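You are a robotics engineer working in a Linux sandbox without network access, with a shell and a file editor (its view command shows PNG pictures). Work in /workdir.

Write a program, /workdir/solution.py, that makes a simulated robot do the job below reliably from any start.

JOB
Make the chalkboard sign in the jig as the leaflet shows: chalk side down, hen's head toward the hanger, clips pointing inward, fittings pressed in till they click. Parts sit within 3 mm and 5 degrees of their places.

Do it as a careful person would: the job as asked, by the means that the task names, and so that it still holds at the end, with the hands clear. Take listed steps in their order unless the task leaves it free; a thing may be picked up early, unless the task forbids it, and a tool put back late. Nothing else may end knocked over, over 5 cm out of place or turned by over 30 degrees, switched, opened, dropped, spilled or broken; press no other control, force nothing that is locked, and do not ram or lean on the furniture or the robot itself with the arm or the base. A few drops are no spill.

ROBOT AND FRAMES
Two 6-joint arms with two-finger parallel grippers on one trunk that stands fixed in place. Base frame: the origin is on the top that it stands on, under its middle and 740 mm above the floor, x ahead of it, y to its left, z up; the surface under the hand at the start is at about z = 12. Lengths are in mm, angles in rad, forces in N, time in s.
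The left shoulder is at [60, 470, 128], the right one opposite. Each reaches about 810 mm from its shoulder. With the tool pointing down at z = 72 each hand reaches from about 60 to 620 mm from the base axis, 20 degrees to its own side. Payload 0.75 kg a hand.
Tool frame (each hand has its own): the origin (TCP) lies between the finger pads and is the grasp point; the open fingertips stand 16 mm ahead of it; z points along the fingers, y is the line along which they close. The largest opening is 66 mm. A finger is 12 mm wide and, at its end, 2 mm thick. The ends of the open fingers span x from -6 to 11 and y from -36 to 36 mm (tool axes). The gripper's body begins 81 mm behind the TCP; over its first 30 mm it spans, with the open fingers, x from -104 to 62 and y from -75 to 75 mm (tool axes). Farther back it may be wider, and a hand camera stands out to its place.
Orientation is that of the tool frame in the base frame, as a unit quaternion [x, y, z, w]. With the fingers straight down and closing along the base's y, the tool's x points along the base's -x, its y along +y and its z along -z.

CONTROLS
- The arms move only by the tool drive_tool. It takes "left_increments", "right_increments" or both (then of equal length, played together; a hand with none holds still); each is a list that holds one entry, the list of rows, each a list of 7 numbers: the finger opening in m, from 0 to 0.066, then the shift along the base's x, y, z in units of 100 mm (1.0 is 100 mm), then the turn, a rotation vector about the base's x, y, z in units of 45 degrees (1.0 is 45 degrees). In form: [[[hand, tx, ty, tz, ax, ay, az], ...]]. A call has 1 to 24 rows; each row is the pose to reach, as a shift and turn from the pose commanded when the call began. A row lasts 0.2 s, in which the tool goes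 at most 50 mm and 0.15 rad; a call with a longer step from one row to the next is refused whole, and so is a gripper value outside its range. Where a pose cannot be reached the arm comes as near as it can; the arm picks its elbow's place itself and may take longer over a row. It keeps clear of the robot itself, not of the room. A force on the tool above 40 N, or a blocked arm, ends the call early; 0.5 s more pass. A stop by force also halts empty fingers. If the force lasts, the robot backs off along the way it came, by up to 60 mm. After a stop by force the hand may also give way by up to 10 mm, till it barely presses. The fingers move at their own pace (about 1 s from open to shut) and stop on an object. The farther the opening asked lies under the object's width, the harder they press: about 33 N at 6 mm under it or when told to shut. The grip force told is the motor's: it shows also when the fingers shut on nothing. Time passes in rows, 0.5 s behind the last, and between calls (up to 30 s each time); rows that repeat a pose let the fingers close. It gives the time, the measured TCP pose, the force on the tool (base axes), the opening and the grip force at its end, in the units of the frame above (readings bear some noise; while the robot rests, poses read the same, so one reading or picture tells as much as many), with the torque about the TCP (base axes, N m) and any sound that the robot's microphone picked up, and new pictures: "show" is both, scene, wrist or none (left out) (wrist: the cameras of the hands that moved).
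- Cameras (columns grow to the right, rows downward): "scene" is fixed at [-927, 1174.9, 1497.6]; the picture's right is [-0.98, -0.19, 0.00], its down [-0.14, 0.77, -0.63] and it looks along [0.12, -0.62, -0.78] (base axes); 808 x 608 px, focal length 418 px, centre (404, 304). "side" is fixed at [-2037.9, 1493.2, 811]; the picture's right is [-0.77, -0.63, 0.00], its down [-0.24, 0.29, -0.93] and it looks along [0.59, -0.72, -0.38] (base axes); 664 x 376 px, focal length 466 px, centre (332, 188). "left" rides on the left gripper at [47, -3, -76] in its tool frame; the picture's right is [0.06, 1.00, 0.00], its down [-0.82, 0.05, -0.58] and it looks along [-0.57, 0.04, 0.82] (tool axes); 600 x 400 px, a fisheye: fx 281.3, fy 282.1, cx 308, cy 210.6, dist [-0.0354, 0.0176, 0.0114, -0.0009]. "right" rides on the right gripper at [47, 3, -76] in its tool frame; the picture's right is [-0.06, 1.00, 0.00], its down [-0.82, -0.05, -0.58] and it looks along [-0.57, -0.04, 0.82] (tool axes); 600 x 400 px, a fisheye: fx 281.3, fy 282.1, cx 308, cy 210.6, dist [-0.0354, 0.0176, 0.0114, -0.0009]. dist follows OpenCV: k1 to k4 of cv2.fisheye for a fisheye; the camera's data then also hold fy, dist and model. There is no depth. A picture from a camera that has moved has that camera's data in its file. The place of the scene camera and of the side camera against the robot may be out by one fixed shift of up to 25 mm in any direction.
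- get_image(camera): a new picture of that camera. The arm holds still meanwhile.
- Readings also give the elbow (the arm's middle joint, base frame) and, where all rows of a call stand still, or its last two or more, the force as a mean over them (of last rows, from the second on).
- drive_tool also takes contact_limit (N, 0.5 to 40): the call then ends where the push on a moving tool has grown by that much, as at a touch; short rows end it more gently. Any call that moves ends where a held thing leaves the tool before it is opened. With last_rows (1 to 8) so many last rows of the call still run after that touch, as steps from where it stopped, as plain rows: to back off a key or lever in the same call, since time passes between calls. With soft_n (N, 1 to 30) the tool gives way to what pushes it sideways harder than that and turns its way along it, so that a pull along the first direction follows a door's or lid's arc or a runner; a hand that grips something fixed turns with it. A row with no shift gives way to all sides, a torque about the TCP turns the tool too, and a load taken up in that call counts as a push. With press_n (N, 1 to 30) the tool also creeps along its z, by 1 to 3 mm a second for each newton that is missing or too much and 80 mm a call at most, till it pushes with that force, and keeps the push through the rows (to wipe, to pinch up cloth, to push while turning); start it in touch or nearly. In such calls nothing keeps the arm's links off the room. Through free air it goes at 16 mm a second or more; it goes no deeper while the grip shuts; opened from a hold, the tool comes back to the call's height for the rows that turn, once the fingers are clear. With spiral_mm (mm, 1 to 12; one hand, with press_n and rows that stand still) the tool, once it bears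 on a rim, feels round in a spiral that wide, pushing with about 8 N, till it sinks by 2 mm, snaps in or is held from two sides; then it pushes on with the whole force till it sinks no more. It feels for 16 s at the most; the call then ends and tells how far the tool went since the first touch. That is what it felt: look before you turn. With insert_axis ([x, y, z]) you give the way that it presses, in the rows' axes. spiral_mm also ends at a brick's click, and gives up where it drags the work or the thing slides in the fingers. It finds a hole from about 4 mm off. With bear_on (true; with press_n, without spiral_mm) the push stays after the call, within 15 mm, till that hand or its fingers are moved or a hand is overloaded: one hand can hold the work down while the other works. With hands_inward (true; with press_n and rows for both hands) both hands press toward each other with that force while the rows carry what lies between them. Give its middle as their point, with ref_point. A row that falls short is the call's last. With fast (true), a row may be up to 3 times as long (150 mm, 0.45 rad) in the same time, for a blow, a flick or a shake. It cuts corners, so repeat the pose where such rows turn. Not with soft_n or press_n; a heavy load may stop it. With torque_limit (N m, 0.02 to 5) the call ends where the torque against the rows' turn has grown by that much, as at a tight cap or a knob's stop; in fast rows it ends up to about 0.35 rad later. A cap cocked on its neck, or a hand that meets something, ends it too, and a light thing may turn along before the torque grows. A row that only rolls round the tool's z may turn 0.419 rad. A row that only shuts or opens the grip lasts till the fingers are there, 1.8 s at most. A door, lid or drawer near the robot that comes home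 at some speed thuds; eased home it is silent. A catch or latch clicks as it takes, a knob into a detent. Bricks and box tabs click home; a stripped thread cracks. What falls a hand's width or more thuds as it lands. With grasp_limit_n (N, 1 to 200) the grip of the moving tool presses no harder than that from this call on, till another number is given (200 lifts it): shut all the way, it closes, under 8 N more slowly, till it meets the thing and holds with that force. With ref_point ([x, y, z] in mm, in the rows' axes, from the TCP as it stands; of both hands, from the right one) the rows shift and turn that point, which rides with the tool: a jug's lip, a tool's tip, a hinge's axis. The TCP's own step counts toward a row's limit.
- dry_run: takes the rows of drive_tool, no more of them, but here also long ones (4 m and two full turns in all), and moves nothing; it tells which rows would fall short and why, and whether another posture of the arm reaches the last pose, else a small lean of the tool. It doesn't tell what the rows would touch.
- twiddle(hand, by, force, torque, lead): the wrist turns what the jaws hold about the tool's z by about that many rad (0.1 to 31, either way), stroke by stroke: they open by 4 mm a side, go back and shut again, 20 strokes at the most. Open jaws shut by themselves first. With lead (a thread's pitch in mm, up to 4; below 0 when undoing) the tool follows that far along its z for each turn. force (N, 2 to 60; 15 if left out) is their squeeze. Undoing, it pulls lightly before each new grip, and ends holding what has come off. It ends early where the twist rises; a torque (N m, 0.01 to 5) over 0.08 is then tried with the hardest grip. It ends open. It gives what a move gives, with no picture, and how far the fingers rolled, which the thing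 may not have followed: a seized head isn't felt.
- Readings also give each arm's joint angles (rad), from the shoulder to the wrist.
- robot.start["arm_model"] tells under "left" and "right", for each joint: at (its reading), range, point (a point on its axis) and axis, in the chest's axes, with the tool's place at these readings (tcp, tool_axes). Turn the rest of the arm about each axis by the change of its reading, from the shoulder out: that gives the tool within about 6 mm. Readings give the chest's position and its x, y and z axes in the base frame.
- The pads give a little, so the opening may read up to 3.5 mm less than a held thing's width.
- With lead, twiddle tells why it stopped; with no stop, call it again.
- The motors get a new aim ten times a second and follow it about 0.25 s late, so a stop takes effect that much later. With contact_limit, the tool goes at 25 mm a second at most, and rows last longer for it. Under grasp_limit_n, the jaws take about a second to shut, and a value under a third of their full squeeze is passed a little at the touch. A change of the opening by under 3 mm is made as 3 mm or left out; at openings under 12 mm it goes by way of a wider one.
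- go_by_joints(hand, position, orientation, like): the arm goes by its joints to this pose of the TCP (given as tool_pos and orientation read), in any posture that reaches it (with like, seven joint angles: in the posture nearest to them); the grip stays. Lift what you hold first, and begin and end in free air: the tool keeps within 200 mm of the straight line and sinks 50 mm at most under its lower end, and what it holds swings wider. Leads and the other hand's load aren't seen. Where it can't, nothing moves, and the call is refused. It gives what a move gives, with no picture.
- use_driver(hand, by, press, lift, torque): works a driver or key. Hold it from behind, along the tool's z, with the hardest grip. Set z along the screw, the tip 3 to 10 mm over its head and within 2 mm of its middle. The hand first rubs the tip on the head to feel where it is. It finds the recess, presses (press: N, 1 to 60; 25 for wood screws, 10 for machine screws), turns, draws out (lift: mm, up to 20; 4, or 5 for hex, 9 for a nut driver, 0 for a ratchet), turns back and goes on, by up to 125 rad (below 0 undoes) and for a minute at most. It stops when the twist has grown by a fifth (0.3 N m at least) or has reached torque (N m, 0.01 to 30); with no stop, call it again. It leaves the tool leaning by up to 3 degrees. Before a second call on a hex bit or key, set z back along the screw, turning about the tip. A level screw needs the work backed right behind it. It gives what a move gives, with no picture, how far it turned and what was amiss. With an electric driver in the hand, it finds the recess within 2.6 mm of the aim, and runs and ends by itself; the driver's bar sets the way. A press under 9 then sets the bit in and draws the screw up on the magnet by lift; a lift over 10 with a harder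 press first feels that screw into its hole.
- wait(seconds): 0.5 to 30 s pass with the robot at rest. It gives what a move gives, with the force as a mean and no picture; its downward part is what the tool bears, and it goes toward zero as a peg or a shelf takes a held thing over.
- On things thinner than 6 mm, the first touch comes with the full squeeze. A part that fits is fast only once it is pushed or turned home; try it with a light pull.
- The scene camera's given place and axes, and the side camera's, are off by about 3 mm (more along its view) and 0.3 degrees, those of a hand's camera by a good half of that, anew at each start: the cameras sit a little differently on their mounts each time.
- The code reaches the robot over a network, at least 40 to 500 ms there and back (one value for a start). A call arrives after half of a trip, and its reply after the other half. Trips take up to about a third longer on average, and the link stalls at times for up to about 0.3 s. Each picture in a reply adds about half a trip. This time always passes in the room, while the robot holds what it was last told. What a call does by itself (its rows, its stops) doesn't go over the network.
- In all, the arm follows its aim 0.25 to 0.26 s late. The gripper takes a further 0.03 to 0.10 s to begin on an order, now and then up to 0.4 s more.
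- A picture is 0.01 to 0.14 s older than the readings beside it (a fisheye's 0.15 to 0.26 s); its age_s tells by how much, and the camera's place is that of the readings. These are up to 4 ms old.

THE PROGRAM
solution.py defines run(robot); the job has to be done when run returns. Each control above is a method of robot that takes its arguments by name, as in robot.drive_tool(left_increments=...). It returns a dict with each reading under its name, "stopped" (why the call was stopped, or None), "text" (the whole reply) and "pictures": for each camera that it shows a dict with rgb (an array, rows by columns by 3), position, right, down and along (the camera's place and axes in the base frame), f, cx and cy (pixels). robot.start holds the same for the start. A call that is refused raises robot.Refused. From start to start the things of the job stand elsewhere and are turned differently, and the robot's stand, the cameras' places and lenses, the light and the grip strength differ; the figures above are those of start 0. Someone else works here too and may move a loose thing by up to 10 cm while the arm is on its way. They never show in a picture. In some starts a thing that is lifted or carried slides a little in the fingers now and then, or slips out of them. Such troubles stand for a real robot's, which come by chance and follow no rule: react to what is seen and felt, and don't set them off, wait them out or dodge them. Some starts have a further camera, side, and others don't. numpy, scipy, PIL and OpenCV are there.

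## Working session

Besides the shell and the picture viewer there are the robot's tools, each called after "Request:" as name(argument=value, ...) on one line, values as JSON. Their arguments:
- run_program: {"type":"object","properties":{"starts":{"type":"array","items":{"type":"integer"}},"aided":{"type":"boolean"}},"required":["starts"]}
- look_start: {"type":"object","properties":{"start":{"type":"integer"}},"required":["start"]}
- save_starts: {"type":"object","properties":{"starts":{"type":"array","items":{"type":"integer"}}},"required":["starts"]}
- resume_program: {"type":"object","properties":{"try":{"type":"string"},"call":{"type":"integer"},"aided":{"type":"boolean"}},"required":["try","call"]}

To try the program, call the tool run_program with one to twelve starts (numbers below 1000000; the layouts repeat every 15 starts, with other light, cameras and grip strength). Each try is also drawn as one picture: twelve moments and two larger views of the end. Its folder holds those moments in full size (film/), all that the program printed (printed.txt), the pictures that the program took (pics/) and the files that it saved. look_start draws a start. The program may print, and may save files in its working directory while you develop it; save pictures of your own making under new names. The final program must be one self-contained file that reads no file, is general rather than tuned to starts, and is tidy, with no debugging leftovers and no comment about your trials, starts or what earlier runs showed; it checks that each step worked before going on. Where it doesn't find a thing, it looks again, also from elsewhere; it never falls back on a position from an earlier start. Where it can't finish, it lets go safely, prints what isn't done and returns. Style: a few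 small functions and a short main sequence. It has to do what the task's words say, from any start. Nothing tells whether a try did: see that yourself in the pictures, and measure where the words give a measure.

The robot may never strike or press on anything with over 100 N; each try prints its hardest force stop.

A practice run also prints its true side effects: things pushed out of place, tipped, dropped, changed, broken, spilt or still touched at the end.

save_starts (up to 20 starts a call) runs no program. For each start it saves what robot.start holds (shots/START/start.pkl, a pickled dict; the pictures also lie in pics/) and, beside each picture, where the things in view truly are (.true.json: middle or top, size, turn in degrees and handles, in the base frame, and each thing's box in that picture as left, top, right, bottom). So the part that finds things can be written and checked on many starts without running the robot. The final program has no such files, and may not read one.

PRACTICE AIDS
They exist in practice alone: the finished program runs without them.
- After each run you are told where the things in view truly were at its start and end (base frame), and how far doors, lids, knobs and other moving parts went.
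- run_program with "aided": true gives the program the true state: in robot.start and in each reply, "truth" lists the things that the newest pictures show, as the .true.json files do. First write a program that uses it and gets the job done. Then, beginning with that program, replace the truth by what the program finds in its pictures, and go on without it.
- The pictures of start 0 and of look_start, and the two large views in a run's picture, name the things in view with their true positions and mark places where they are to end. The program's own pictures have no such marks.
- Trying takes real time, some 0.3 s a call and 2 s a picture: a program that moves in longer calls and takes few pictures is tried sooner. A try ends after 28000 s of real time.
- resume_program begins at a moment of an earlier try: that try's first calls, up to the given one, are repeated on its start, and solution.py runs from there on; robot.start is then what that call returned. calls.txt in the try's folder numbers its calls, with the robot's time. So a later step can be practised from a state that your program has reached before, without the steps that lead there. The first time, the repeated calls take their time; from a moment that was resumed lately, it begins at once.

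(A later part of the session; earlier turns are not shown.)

```bash
cd /workdir && ls && wc -l src/*.py dev/*.py && cat src/a_geometry.py src/b_parts.py src/c_room.py
```

```text
dev
pics
runs
shots
solution.py
src
start0
tools_list.py
v
   115 src/a_geometry.py
    78 src/b_parts.py
    28 src/c_room.py
   150 src/d_camera.py
   199 src/e_arm.py
   209 src/f_survey.py
    25 dev/base0.py
    63 dev/base1.py
     3 dev/build.py
    30 dev/cal0.py
    44 dev/calfit.py
    17 dev/fake.py
    42 dev/geo.py
    52 dev/geofit.py
    83 dev/harness.py
    69 dev/jigfit.py
    41 dev/kin.py
   781 dev/main.py
    17 dev/mont.py
    17 dev/ortho.py
    36 dev/shape.py
     7 dev/t1.py
     8 dev/t2.py
    21 dev/t3.py
    12 dev/t4.py
    46 dev/t5.py
    11 dev/t6.py
    16 dev/t7.py
    22 dev/t8.py
  2242 total
"""Assembles the framed chalkboard sign in its jig. Lengths are in mm, angles in rad, poses 4 x 4 matrices."""
from itertools import product

import cv2
import numpy as np
from numpy.linalg import inv, norm
from scipy.optimize import least_squares
from scipy.spatial import ConvexHull
from scipy.spatial.transform import Rotation

X, Y, Z = np.eye(3)
DEG = np.pi / 180


class Trouble(Exception):
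    """A step did not work out."""


# ---------------------------------------------------------------- geometry

def pose(shift=(0, 0, 0), turn=(0, 0, 0)):
    """The pose, or the array of poses, with this position and rotation vector."""
    shift, turn = np.broadcast_arrays(np.asarray(shift, float), np.asarray(turn, float))
    out = np.zeros(shift.shape[:-1] + (4, 4))
    out[..., :3, :3] = Rotation.from_rotvec(turn.reshape(-1, 3).copy()).as_matrix().reshape(shift.shape + (3,))
    out[..., :3, 3], out[..., 3, 3] = shift, 1
    return out


def spin(axis, angle):
    return pose(turn=np.multiply.outer(angle, axis))


def gap(start, end):
    """The shift and the rotation vector, in the outer axes, that lead from one pose to another."""
    turn = end[..., :3, :3] @ np.swapaxes(start[..., :3, :3], -1, -2)
    turn = Rotation.from_matrix(turn.reshape(-1, 3, 3)).as_rotvec().reshape(turn.shape[:-1])
    return np.concatenate([end[..., :3, 3] - start[..., :3, 3], turn], -1)


def moved(start, step):
    """The inverse of gap."""
    out = pose(turn=step[..., 3:]) @ start
    out[..., :3, 3] = start[..., :3, 3] + step[..., :3]
    return out


def carry(frame, points):
    """Points given in a frame, or in each of an array of frames, in the outer axes."""
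    origin = frame[:3, 3] if frame.ndim == 2 else frame[..., None, :3, 3]
    return points @ np.swapaxes(frame[..., :3, :3], -1, -2) + origin


def unit(vectors):
    return vectors / (norm(vectors, axis=-1, keepdims=True) + 1e-12)


def box(xs, ys, zs):
    return np.array(list(product(xs, ys, zs)), float)


def ring(x, y, radius, z, count=12):
    angles = np.arange(count) * 2 * np.pi / count
    return np.c_[x + radius * np.cos(angles), y + radius * np.sin(angles), np.full(count, z)]


class Shape:
    """A union of convex solids, with points sampled along their edges."""

    def __init__(self, solids, step):
        self.solids, self.planes, rows = solids, [], []
        for number, corners in enumerate(solids):
            hull = ConvexHull(corners)
            self.planes.append(np.unique(hull.equations.round(6), axis=0))
            for (face, corner), other in np.ndenumerate(hull.neighbors):
                normals = hull.equations[[face, other], :3]
                if other > face and normals[0] @ normals[1] < 0.9999:
                    a, b = corners[np.delete(hull.simplices[face], corner)]
                    count = max(1, round(norm(b - a) / step))
                    rows += [np.r_[a + (b - a) * (i + 0.5) / count, unit(b - a), normals.ravel(), number]
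                             for i in range(count)]
        rows = np.array(rows)
        self.points, self.tangents, self.normals = rows[:, :3], rows[:, 3:6], rows[:, 6:12].reshape(-1, 2, 3)
        self.clouds = [np.vstack([corners, self.points[rows[:, 12] == n]]) for n, corners in enumerate(solids)]
        self.seams = np.any([self.holds(self.points + np.dot(mix, self.normals)) for mix in ((0.3, -0.1), (-0.1, 0.3))], 0)
        self.middle = (self.points.min(0) + self.points.max(0)) / 2

    def hit(self, eye, rays):
        """After how many of its lengths each ray meets the shape."""
        first = np.full(len(rays), np.inf)
        for planes in self.planes:
            slope = rays @ planes[:, :3].T + 1e-12
            reach = -(planes[:, :3] @ eye + planes[:, 3]) / slope
            enter, leave = np.where(slope < 0, reach, 0).max(1), np.where(slope > 0, reach, np.inf).min(1)
            first = np.where(enter < leave, np.minimum(enter, first), first)
        return first

    def edges(self, eye):
        """The edge points that an eye sees, the outward way across each, and which lie on the outline."""
        sight = unit(eye - self.points)
        facing = np.einsum('nij,nj->ni', self.normals, sight)
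        border = facing.prod(1) < 0
        crease = (facing.min(1) > 0.25) & (self.normals.prod(1).sum(1) < 0.6)
        chosen = np.flatnonzero(border | crease)
        points, outward = self.points[chosen], unit(self.normals[chosen].sum(1))
        across = unit(np.cross(self.tangents[chosen], sight[chosen]))
        across *= np.where((across * outward).sum(1) < 0, -1, 1)[:, None]
        outline = border[chosen] & np.isinf(self.hit(eye, points + 0.3 * across - eye))
        seen = outline | (~self.seams[chosen] & (self.hit(eye, points + 0.3 * outward - eye) >= 1))
        return points[seen], across[seen], outline[seen]

    def holds(self, points):
        return np.any([(points @ p[:, :3].T + p[:, 3]).max(1) < 0 for p in self.planes], 0)


# ---------------------------------------------------------------- the kit and the bench

PLATE_TOP, RAIL_TOP = 12, 34


def jig_blocks():
    def block(x, y, dx, dy, height):
        top = PLATE_TOP + height
        return np.vstack([box((x - dx, x + dx), (y - dy, y + dy), (PLATE_TOP, top - 2.6)),
                          box((x - dx + 2.1, x + dx - 2.1), (y - dy + 2.1, y + dy - 2.1), [top])])
    corner = (111.6, 109.6, 6.3, 19.7, 10.5), (79.7, 141.5, 19.7, 6.3, 10.5), (56.3, 86.2, 9.8, 9.8, 14.2)
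    return [block(a * x, b * y, *size) for a, b in product((1, -1), repeat=2) for x, y, *size in corner]


def rail_solids(half):
    profiles = [(0, 22), (31.7, 22), (31.7, 4), (26, 0), (4, 0), (0, 4)], [(31.7, 17.5), (37.8, 17.5), (37.8, 8.5), (31.7, 4)]
    return [np.array([(end * (half - d), d - 19, z) for d, z in profile for end in (1, -1)]) for profile in profiles]


def pin(x):
    return np.vstack([ring(x, 0, 3, 0), ring(x, 0, 3, -8), ring(x, 0, 1.85, -10)])


def joiner_solids():
    return [solid for end in (1, -1) for solid in (
        np.vstack([box([0], (-5.5, 5.5), (0, 11)), box([19 * end], (-8.5, 8.5), (0, 11))]), pin(12 * end))]


def clip_solids():
    tongue = np.vstack([box((-5.5, 5.5), [8], (0, 3)), ring(0, 18.5, 5.5, 0), ring(0, 18.5, 5.5, 3)])
    return [box((-7, 7), (-8, 8), (0, 13)), tongue, pin(0)]


def hanger_solids():
    ends = [solid for end in (1, -1) for solid in (box((14.5 * end, 26.9 * end), (-5.9, 5.9), (0, 11)), pin(21 * end))]
    return ends + [box((-14.5, 14.5), (-4.5, 4.5), (8.4, 11))]


class Kind:
    """What a sort of thing looks like."""

    def __init__(self, name, solids, colours, step=6):
        self.name, self.shape, self.colours = name, Shape(solids, step), colours.split()
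        self.colour = self.colours[0]


ANY_COLOUR = ' paper wood warm red brass dark black'
BLOCKS = Kind('jig', jig_blocks(), 'green dark black', 4)
PLATE = Kind('jig plate', [box((-118, 118), (-148, 148), (0, PLATE_TOP))], 'wood warm paper')
TRAY = Kind('tray', [box((-85, 85), (-125, 125), (0, 16))], 'wood warm')
STAND = Kind('stand', [box((-20, 20), (-110, 110), (0, 26))], 'wood warm red brass')
RACK = Kind('rack', [box((-40, 40), (-105, 105), (0, 20)), box((-28, 56), (-90, 90), (20, 148))], 'warm' + ANY_COLOUR)
POST = Kind('post', [box((-25, 25), (-25, 25), (0, 26)), box((-10, 10), (-10, 10), (0, 160))], 'wood' + ANY_COLOUR)
LEAFLET = Kind('leaflet', [np.vstack([box((0, 3), (-210, 210), [0]), box((124, 127), (-210, 210), [265])]),
                           box((3, 193), (-210, 210), (0, 2))], 'paper' + ANY_COLOUR)
NEIGHBOURS = Kind('other work places', [box((-300, 450), (570, 900), (0, 70)), box((80, 450), (560, 900), (0, 270)),
                                        box((-150, 450), (-1100, -710), (0, 60)),
                                        box((180, 450), (-1100, -665), (0, 270))], ANY_COLOUR, 20)
BOARD = Kind('chalkboard', [box((-72, 72), (-102, 102), (-2, 2))], 'black' + ANY_COLOUR)
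LONG_RAIL = Kind('long rail', rail_solids(134.5), 'red warm black', 4)
SHORT_RAIL = Kind('short rail', rail_solids(104.5), 'red warm black', 4)
HANGER_RAIL = Kind('hanger rail', rail_solids(104.5), 'red warm black', 4)
JOINER = Kind('joiner', joiner_solids(), 'wood', 1.5)
CLIP = Kind('clip', clip_solids(), 'dark', 1.5)
HANGER = Kind('hanger', hanger_solids(), 'brass', 1.5)
TRUNK = Kind('trunk', [np.vstack([ring(0, 0, r, 0), ring(0, 0, r, top)]) for r, top in ((48, 70), (30, 900))], 'dark black')
ARM_BASE = Kind('arm base', [np.vstack([ring(0, 0, r, 0), ring(0, 0, r, top)]) for r, top in ((110, 12), (75, 150))], 'dark black')


class Thing:
    def __init__(self, kind, place):
        self.kind, self.place = kind, place

    @property
    def middle(self):
        return carry(self.place, self.kind.shape.middle)


# ---------------------------------------------------------------- what is in the way

class Relief:
    """Height maps of the things on the table, grown by several margins."""
    MARGINS = 1, 3, 7, 13, 22
    CORNER, SIZE = np.array([-250, -950]), (1150, 1900)

    def __init__(self, things):
        slabs = []
        for thing in things:
            for cloud in thing.kind.shape.clouds:
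                points = carry(thing.place, cloud)
                for top in np.arange(points[:, 2].max(), points[:, 2].min(), -20):
                    cells = points[points[:, 2] > top - 26, :2] - self.CORNER
                    slabs.append((top, cv2.convexHull(np.rint(cells[:, ::-1]).astype(np.int32))))
        self.maps = np.empty((len(self.MARGINS),) + self.SIZE, np.int16)
        for heights, margin in zip(self.maps, self.MARGINS):
            heights[:] = margin if margin > 3 else 0
            for top, outline in sorted(slabs, key=lambda slab: slab[0]):
                cv2.fillConvexPoly(heights, outline, top + margin)
                cv2.polylines(heights, [outline], True, top + margin, 2 * margin)

    def over(self, points, level):
        """How far the lowest of the points lies over one of the maps."""
        cells = np.clip(np.rint(points[..., :2] - self.CORNER), 0, np.subtract(self.SIZE, 1)).astype(int)
        return (points[..., 2] - self.maps[level][cells[..., 0], cells[..., 1]]).min(-1)
```

```bash
cd /workdir && cat src/d_camera.py
```

```text
# ---------------------------------------------------------------- pictures

class Lens:
    """A fisheye lens."""

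    def __init__(self, picture):
        self.focal, self.centre = np.array([picture['f'], picture['fy']]), np.array([picture['cx'], picture['cy']])
        self.angles = np.linspace(0, 2, 2000)
        self.radii = self.angles * np.polyval([*picture['dist'][::-1], 1], self.angles ** 2)
        self.all_rays = self.rays(np.dstack(np.indices(picture['rgb'].shape[:2])[::-1]))

    def project(self, points):
        across = np.hypot(points[..., 0], points[..., 1]) + 1e-9
        radius = np.interp(np.arctan2(across, points[..., 2]), self.angles, self.radii)
        return points[..., :2] * (radius / across)[..., None] * self.focal + self.centre

    def rays(self, pixels):
        flat = (pixels - self.centre) / self.focal
        angle = np.interp(norm(flat, axis=-1, keepdims=True), self.radii, self.angles)
        return np.concatenate([unit(flat) * np.sin(angle), np.cos(angle)], -1)


def sample(image, pixels):
    """An image's values at a two-dimensional array of pixels."""
    return cv2.remap(image, pixels.astype(np.float32), None, cv2.INTER_LINEAR).astype(np.float32)


def ramp(value, zero, one):
    return np.clip((value - zero) / (one - zero), 0, 1)


def grown(mask, pixels):
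    return cv2.dilate(mask.astype(np.uint8), cv2.getStructuringElement(cv2.MORPH_ELLIPSE, (2 * pixels + 1,) * 2)) > 0


def material(name, rgb, grey):
    """How well each pixel suits a material, from 0 to 1; grey is the bare table's colour."""
    red, green, blue = (np.log(rgb + np.float32(5)) - np.log(grey + 5, dtype=np.float32)).transpose(2, 0, 1)
    redness, yellowness = red - green, green - blue
    warm, brass = ramp(redness + yellowness, 0.1, 0.3), ramp(yellowness, 0.36, 0.52)
    reddish = ramp(redness - yellowness, -0.04, 0.04)
    if name == 'dark':
        around = cv2.resize(cv2.medianBlur(rgb[::4, ::4, 2].copy(), 25), rgb.shape[1::-1])
        return ramp((rgb[..., 2] + 5.0) / (around + 5.0), 0.85, 0.6) * (1 - warm)
    if name == 'paper':
        return cv2.morphologyEx(ramp(blue, -0.1, 0.4) * (1 - warm), cv2.MORPH_CLOSE, np.ones((5, 5)))
    return {'green': ramp(redness, -0.1, -0.25), 'black': ramp(np.maximum(red, blue), -0.2, -0.55), 'warm': warm,
            'wood': warm * (1 - reddish) * (1 - brass), 'red': ramp(redness, 0.05, 0.13) * reddish, 'brass': brass * (1 - reddish)}[name]


class View:
    """A picture from a hand camera."""

    def __init__(self, arm, picture):
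        self.arm, self.lens, self.opening = arm, arm.lens, arm.width
        told = pose(picture['position'])
        told[:3, :3] = np.c_[picture['right'], picture['down'], picture['along']]
        self.joints = solve(inv(arm.shoulder) @ told @ inv(arm.mount))[0]
        self.camera = arm.tool(self.joints) @ arm.camera
        self.rgb = cv2.GaussianBlur(picture['rgb'], (0, 0), 0.7)
        fingers = self.cover(finger_solids(self.opening), arm.tool(self.joints))
        self.free = ~grown(fingers, 4) & (self.lens.all_rays[..., 2] > 0.52)
        self.colours, self.depth = {}, None

    def project(self, points):
        return self.lens.project(carry(inv(self.camera), points))

    def onto(self, pixels, height):
        """Where these pixels lie on a level plane."""
        rays = self.lens.rays(pixels) @ self.camera[:3, :3].T
        return self.camera[:3, 3] + rays * (height - self.camera[2, 3]) / np.minimum(rays[..., 2:], -1e-3)

    def cover(self, clouds, place):
        """The pixels covered by convex clouds of points."""
        mask = np.zeros(self.rgb.shape[:2], np.uint8)
        for cloud in clouds:
            pixels = np.rint(16 * self.project(carry(place, cloud))).astype(np.int32)
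            cv2.fillConvexPoly(mask, cv2.convexHull(pixels), 1, shift=4)
        return mask > 0

    def colour(self, name):
        if name not in self.colours:
            self.colours[name] = np.uint8(255 * material(name, self.rgb, self.arm.grey))
        return self.colours[name]

    def blobs(self, name, least):
        _, _, stats, middles = cv2.connectedComponentsWithStats(np.uint8((self.colour(name) > 128) & self.free))
        return middles[1:][stats[1:, cv2.CC_STAT_AREA] >= least]

    def expect(self, things, colour=None):
        """Notes how far off the known things are, and gives the pixels where they account for a colour."""
        self.depth = np.full(self.free.shape, 5000, np.uint16)
        alike = np.zeros_like(self.free)
        for thing in things:
            local, shape = inv(thing.place) @ self.camera, thing.kind.shape
            mask = self.cover(shape.clouds, thing.place) & self.free
            reach = shape.hit(local[:3, 3], self.lens.all_rays[mask] @ local[:3, :3].T)
            alike[mask] = np.where(reach < self.depth[mask], colour in thing.kind.colours, alike[mask])
            self.depth[mask] = np.minimum(reach, self.depth[mask])
        return grown(alike, 2)

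    def unhidden(self, points, pixels, slack):
        return self.depth is None or sample(self.depth, pixels) + slack > norm(points - self.camera[:3, 3], axis=-1)

    def votes(self, points, colour, things, slack=6):
        """For each point: 1 where it shows a colour that no known thing accounts for, -1 where not, 0 if unseen."""
        signs = (self.colour(colour) / np.float32(127.5) - 1) * self.free
        signs[self.expect(things, colour) & (signs > -0.8)] = 0
        pixels = self.project(points)
        return sample(signs, pixels) * self.unhidden(points, pixels, slack)


def match_edges(kind, place, view, reach, usable):
    """For the edge points of a thing: the point, the edge found near it in the picture, its normal, its weight."""
    points, across, outline = kind.shape.edges((inv(place) @ view.camera)[:3, 3])
    pixels = view.project(carry(place, points))
    normals = unit(view.project(carry(place, points + 0.2 * across)) - pixels)
    steps = np.arange(-reach - 2, reach + 2.01, 0.5)
    lines = pixels[:, None] + normals[:, None] * steps[:, None]
    rgb, colour = sample(view.rgb, lines), sample(view.colour(kind.colour), lines) / 255
    shown = sample(usable.view(np.uint8), lines)[:, 4:-4] > 0
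    contrast = norm(rgb[:, 4:-2] - rgb[:, 2:-4], axis=2)
    before, peak, after = contrast[:, :-2], contrast[:, 1:-1], contrast[:, 2:]
    suits = colour[:, :-8] * np.where(outline[:, None], 1 - 0.6 * colour[:, 8:], 0.5 * colour[:, 8:])
    merit = peak / (peak + 12) * (peak > 5) * (peak >= before) * (peak >= after) * suits * shown
    best = np.arange(len(points)), (merit * np.exp(-0.5 * (steps[4:-4] / reach) ** 2)).argmax(1)
    offset = steps[4:-4][best[1]] + 0.25 * (before - after)[best] / np.minimum((before + after - 2 * peak)[best], -1e-3)
    found = pixels + normals * np.clip(offset, -reach, reach)[:, None]
    keep = shown[:, len(steps) // 2 - 4] & np.ravel(view.unhidden(carry(place, points), pixels[None], 3))
    return points[keep], found[keep], normals[keep], merit[best][keep]


def fit(kind, guess, views, spread, reaches=(6, 4, 2.5, 1.5), usable=None):
    """Draws a guessed pose onto the edges in the views. Gives the pose, the share of edges met and its information."""
    place, prior = guess, np.diag(1 / np.square(spread))
    nudges = np.vstack([np.zeros(6), 1e-4 * np.eye(6)])
    for reach in reaches:
        matches = [match_edges(kind, place, view, reach, usable(view) if usable else view.free) for view in views]
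        merit = np.concatenate([match[3] for match in matches])
        for _ in range(4):
            near = moved(place, nudges)
            errors = np.hstack([((view.project(carry(near, points)) - found) * normals).sum(-1)
                                for view, (points, found, normals, _) in zip(views, matches)])
            slopes = (errors[1:] - errors[0]) / 1e-4
            weighted = slopes * merit / (1 + (4 * errors[0] / reach) ** 2)
            information = weighted @ slopes.T
            place = moved(place, -np.linalg.solve(information + prior, weighted @ errors[0] + prior @ gap(guess, place)))
    return place, np.sum((merit > 0.08) * np.exp(-errors[0] ** 2)) / (len(merit) + 10), information
```

```bash
cd /workdir && cat src/e_arm.py
```

```text
# ---------------------------------------------------------------- the arms

LINKS = pose([(0, 0, 0), (0, 0, 0), (59.55, 0, 300), (0, 0, 200), (0, 0, 100), (0, 0, 200)])
AXES = Z, Y, Y, Z, Y, Z
LOWEST, HIGHEST = np.array([[-2.2, -1.2, 0.66, -2.7, 0.3, -2.92], [2.2, 1.15, 2.75, 2.7, 2.05, 2.92]])
PLAY = np.array([2, 10, 7, 4, 4.5, 2]) / 1000
DOWN = spin(Y, np.pi)
FINGERTIP = np.array([3, 0, 16])
FINGER = np.array([(-72, -26, 19, 4, 26), (-50, -27, 25, 4, 28), (-30, -23, 17, 3, 22),
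                   (-12, -11.9, 13.7, 2.8, 14), (16, -1.8, 8.2, 0, 1.75)])
HAND = np.vstack([box((-30, -6, 17), np.linspace(-76, 76, 11), (-73, -95)), box((40, 62), (-18, 0, 18), (-73, -92)),
                  box(np.linspace(-115, -45, 6), (-22, 0, 22), (-97, -135)),
                  *(ring(0, 0, 40, z, 8) for z in range(-225, -105, 23))])
SLEEVE = np.vstack([ring(0, 0, 35, z, 6) for z in range(0, 300, 25)])
MOUNTS = {'left': pose((46.45, -2.7, -75.2), (-0.4905, -0.4617, 1.4587)),
          'right': pose((46.5, 2.6, -76.6), (-0.469, -0.498, 1.5747))}


def frames(joints):
    """The poses of an arm's links from its shoulder."""
    out = [np.eye(4)]
    for number, (link, axis) in enumerate(zip(LINKS, AXES)):
        out.append(out[-1] @ link @ spin(axis, joints[..., number]))
    return out[1:]


def solve(tool):
    """The joint angles for a pose of the tool from the shoulder, and whether the arm is long enough."""
    upper, crook = np.hypot(300, 59.55), np.arctan2(59.55, 300)
    x, y, z = np.moveaxis(tool[..., :3, 3] - 200 * tool[..., :3, 2], -1, 0)
    cosine = (x * x + y * y + z * z - upper ** 2 - 300 ** 2) / (600 * upper)
    waist, bend = np.arctan2(y, x), np.arccos(np.clip(cosine, -1, 1))
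    lean = np.arctan2(np.hypot(x, y), z) - np.arctan2(300 * np.sin(bend), upper + 300 * np.cos(bend))
    wrist = spin(Y, -lean - bend) @ spin(Z, -waist) @ tool
    return np.stack([waist, lean - crook, bend + crook, np.arctan2(wrist[..., 1, 2], wrist[..., 0, 2]),
                     np.arccos(np.clip(wrist[..., 2, 2], -1, 1)),
                     np.arctan2(wrist[..., 2, 1], -wrist[..., 2, 0])], -1), cosine < 1


def finger_points(opening, depths):
    """Points round both fingers at these depths along the tool, as [finger, point, xyz]."""
    out = []
    for z in depths:
        x0, x1, y0, y1 = (np.interp(z, FINGER[:, 0], column) for column in FINGER.T[1:])
        out += [box(np.linspace(x0, x1, 3), (opening / 2 + y0, opening / 2 + y1), [z])]
    return np.vstack(out) * np.array([[(1, 1, 1)], [(1, -1, 1)]])


def finger_solids(opening):
    depths = np.r_[np.linspace(-72, -12, 9), 2, 16]
    return [solid for pair in zip(depths, depths[1:]) for solid in finger_points(opening, pair)]


class Arm:
    """One arm. Its poses are true ones: the errors of its readings are fitted and taken out."""
    ERROR_SIZES = np.r_[0.008, 0.008, 0.015, 0.05, 0.05, 0.05, 8, 8, 8, 0.015, 0.015, 0.015, 2, 2, 4, 0.005, 0.005, 0.005]

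    def __init__(self, cell, name, side):
        self.cell, self.name, self.side = cell, name, side
        self.shoulder, self.mount = pose((60, 470 * side, 128)), MOUNTS[name]
        self.lens, self.grey = Lens(cell.readings['pictures'][name]), np.full(3, 120)
        self.lag, self.opening, self.load, self.hold = np.zeros(6), 66, None, None
        self.set_errors(np.zeros(18))

    def set_errors(self, errors):
        self.errors, scaled = errors, errors * self.ERROR_SIZES
        self.offsets, self.base, self.camera = scaled[:6], moved(self.shoulder, scaled[6:12]), moved(self.mount, scaled[12:])

    def read(self, what):
        return self.cell.readings[f'{self.name}_{what}']

    @property
    def width(self):
        return self.read('gripper_width')

    @property
    def joints(self):
        told = pose(self.read('tool_pos'), Rotation.from_quat(self.read('orientation')).as_rotvec())
        return solve(inv(self.shoulder) @ told)[0]

    def tool(self, joints=None):
        return self.base @ frames((self.joints if joints is None else joints) + self.offsets)[-1]

    def reach(self, tools):
        """The joint readings at these poses, and which of them are well within the arm's range."""
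        joints = solve(inv(self.base) @ tools)[0] - self.offsets
        return joints, np.all((joints > LOWEST) & (joints < HIGHEST), -1)

    def room(self, joints, relief, opening, load=None):
        """How freely the arm stands at each of these postures: 0 not at all, 1 barely, 2 well, 3 amply."""
        links = frames(joints + self.offsets)
        tips = finger_points(opening, (16, 11, 6, 0, -8, -18)).reshape(-1, 3)
        tips = carry(self.base @ links[5], tips if load is None else np.vstack([tips, load]))
        hand = np.vstack([HAND, *finger_points(opening, (-30, -44, -58))])
        body = np.concatenate([carry(self.base @ links[5], hand), carry(self.base @ links[2], SLEEVE),
                               carry(self.base @ links[1], SLEEVE[42:])], -2)
        return sum((relief.over(tips, level) > 0) & (relief.over(body, level + 2) > 0) for level in range(3))

    def play(self, path, **options):
        """Drives through postures, a row each, leading every joint by as much as its friction holds it back."""
        self.cell.heard = ''
        for first in range(0, len(path), 24):
            last = self.joints
            start, aims = frames(last + self.lag)[-1], []
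            for joints in path[first:first + 24]:
                self.lag = np.where(abs(joints - last) > 0.0015, np.sign(joints - last) * PLAY, self.lag)
                aims.append(joints + self.lag)
                last = joints
            steps = gap(start, frames(np.array(aims))[-1]) / np.repeat([100, 45 * DEG], 3)
            if self.drive(steps, **options):
                return False
        return True

    def drive(self, steps, **options):
        """One call of the robot's drive; gives why it stopped early, if it did."""
        rows = np.c_[np.full(len(steps), self.opening / 1000), steps].tolist()
        self.cell.readings = self.cell.robot.drive_tool(**{f'{self.name}_increments': [rows]}, **options)
        self.cell.heard += self.cell.readings['text']
        return self.cell.readings['stopped']

    def paced(self, path, stride):
        """Thins a dense path of postures to rows of at most this length."""
        tools = self.tool(path)
        steps = gap(tools[:-1], tools[1:])
        rows = np.r_[0, np.maximum(norm(steps[:, :3], axis=1) / stride, norm(steps[:, 3:], axis=1) / 0.1).cumsum()]
        marks = np.linspace(0, rows[-1], int(rows[-1]) + 2)[1:]
        return np.array([np.interp(np.r_[marks, marks[-1]], rows, joint) for joint in path.T]).T

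    def glide(self, goal, stride=12, **options):
        """Moves the tool along a straight line; tells whether it got there unhindered."""
        start = self.tool()
        line = moved(start, np.linspace(0, 1, 20)[:, None] * gap(start, goal))
        return self.play(self.paced(self.reach(line)[0], stride), **options)

    def settle(self, goal, within=0.8):
        """Takes out what the soft joints have left over."""
        for _ in range(5):
            error = gap(self.tool(), goal)
            if norm(error[:3]) < within and norm(error[3:]) < within * DEG:
                break
            self.glide(goal)

    def raised(self, joints, height):
        tool = pose(height * Z) @ frames(joints)[-1]
        wrist = tool[:3, 3] - 200 * tool[:3, 2]
        tool[:2, 3] -= unit(wrist[:2]) * max(0, norm(wrist[:2]) - np.sqrt(max(1e4, 588 ** 2 - wrist[2] ** 2)))
        return np.clip(solve(tool)[0], LOWEST - 0.05, HIGHEST + 0.05) if height else joints

    def travel(self, goal):
        """Moves the tool to a pose by the shortest of several ways that keeps clear of everything."""
        relief, start, end = self.cell.relief(), self.joints, self.reach(goal)[0]
        load = carry(self.hold, self.load.kind.shape.points[::5]) if self.load else None
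        lifts, home = (0, 30, 70, 130, 200, 280), self.reach(self.rest)[0]
        ways = [np.array([start, self.raised(start, a), self.raised(end, b), end]) for a, b in product(lifts, lifts)]
        ways += [np.insert(way, 2, np.c_[way[1:3, 0], [home[1:5]] * 2, way[1:3, 5]], 0) for way in ways]
        best, best_lack = None, np.inf
        for way in sorted(ways, key=lambda way: norm(np.diff(way, axis=0) * (5, 5, 4, 2, 2, 0.5), axis=1).sum()):
            path = self.paced(np.vstack([np.linspace(a, b, 30) for a, b in zip(way, way[1:])]), 8)
            lack = np.array([1000, 10, 1, 0])[self.room(path, relief, self.width, load)].sum()
            if lack < best_lack:
                best, best_lack = np.vstack([start, path]), lack
            if lack == 0:
                break
        if not self.play(self.paced(best, 26)):
            raise Trouble(f'the {self.name} arm was stopped on its way')

    @property
    def rest(self):
        return pose((330, 500 * self.side, 250)) @ DOWN

    def grip(self, opening, **options):
        self.opening = opening
        self.drive(np.zeros((2, 6)), **options)

    def look(self):
        return View(self, self.cell.robot.get_image(camera=self.name)['pictures'][self.name])


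class Cell:
    """The robot and all that is known of its table."""

    def __init__(self, robot):
        self.robot, self.readings, self.heard = robot, robot.start, ''
        self.arms = Arm(self, 'left', 1), Arm(self, 'right', -1)
        self.things = [Thing(TRUNK, pose())] + [Thing(ARM_BASE, pose((60, 470 * arm.side, 0))) for arm in self.arms]
        self.jig, self.views = None, []

    def relief(self, without=None):
        loads = [arm.load for arm in self.arms]
        return Relief([thing for thing in self.things if thing is not without and thing not in loads])

    def use(self, arm):
        """Takes the other arm out of this one's way."""
        for other in self.arms:
            if other is not arm and norm(gap(other.tool(), other.rest)[:3]) > 40:
                other.travel(other.rest)
        return arm
```

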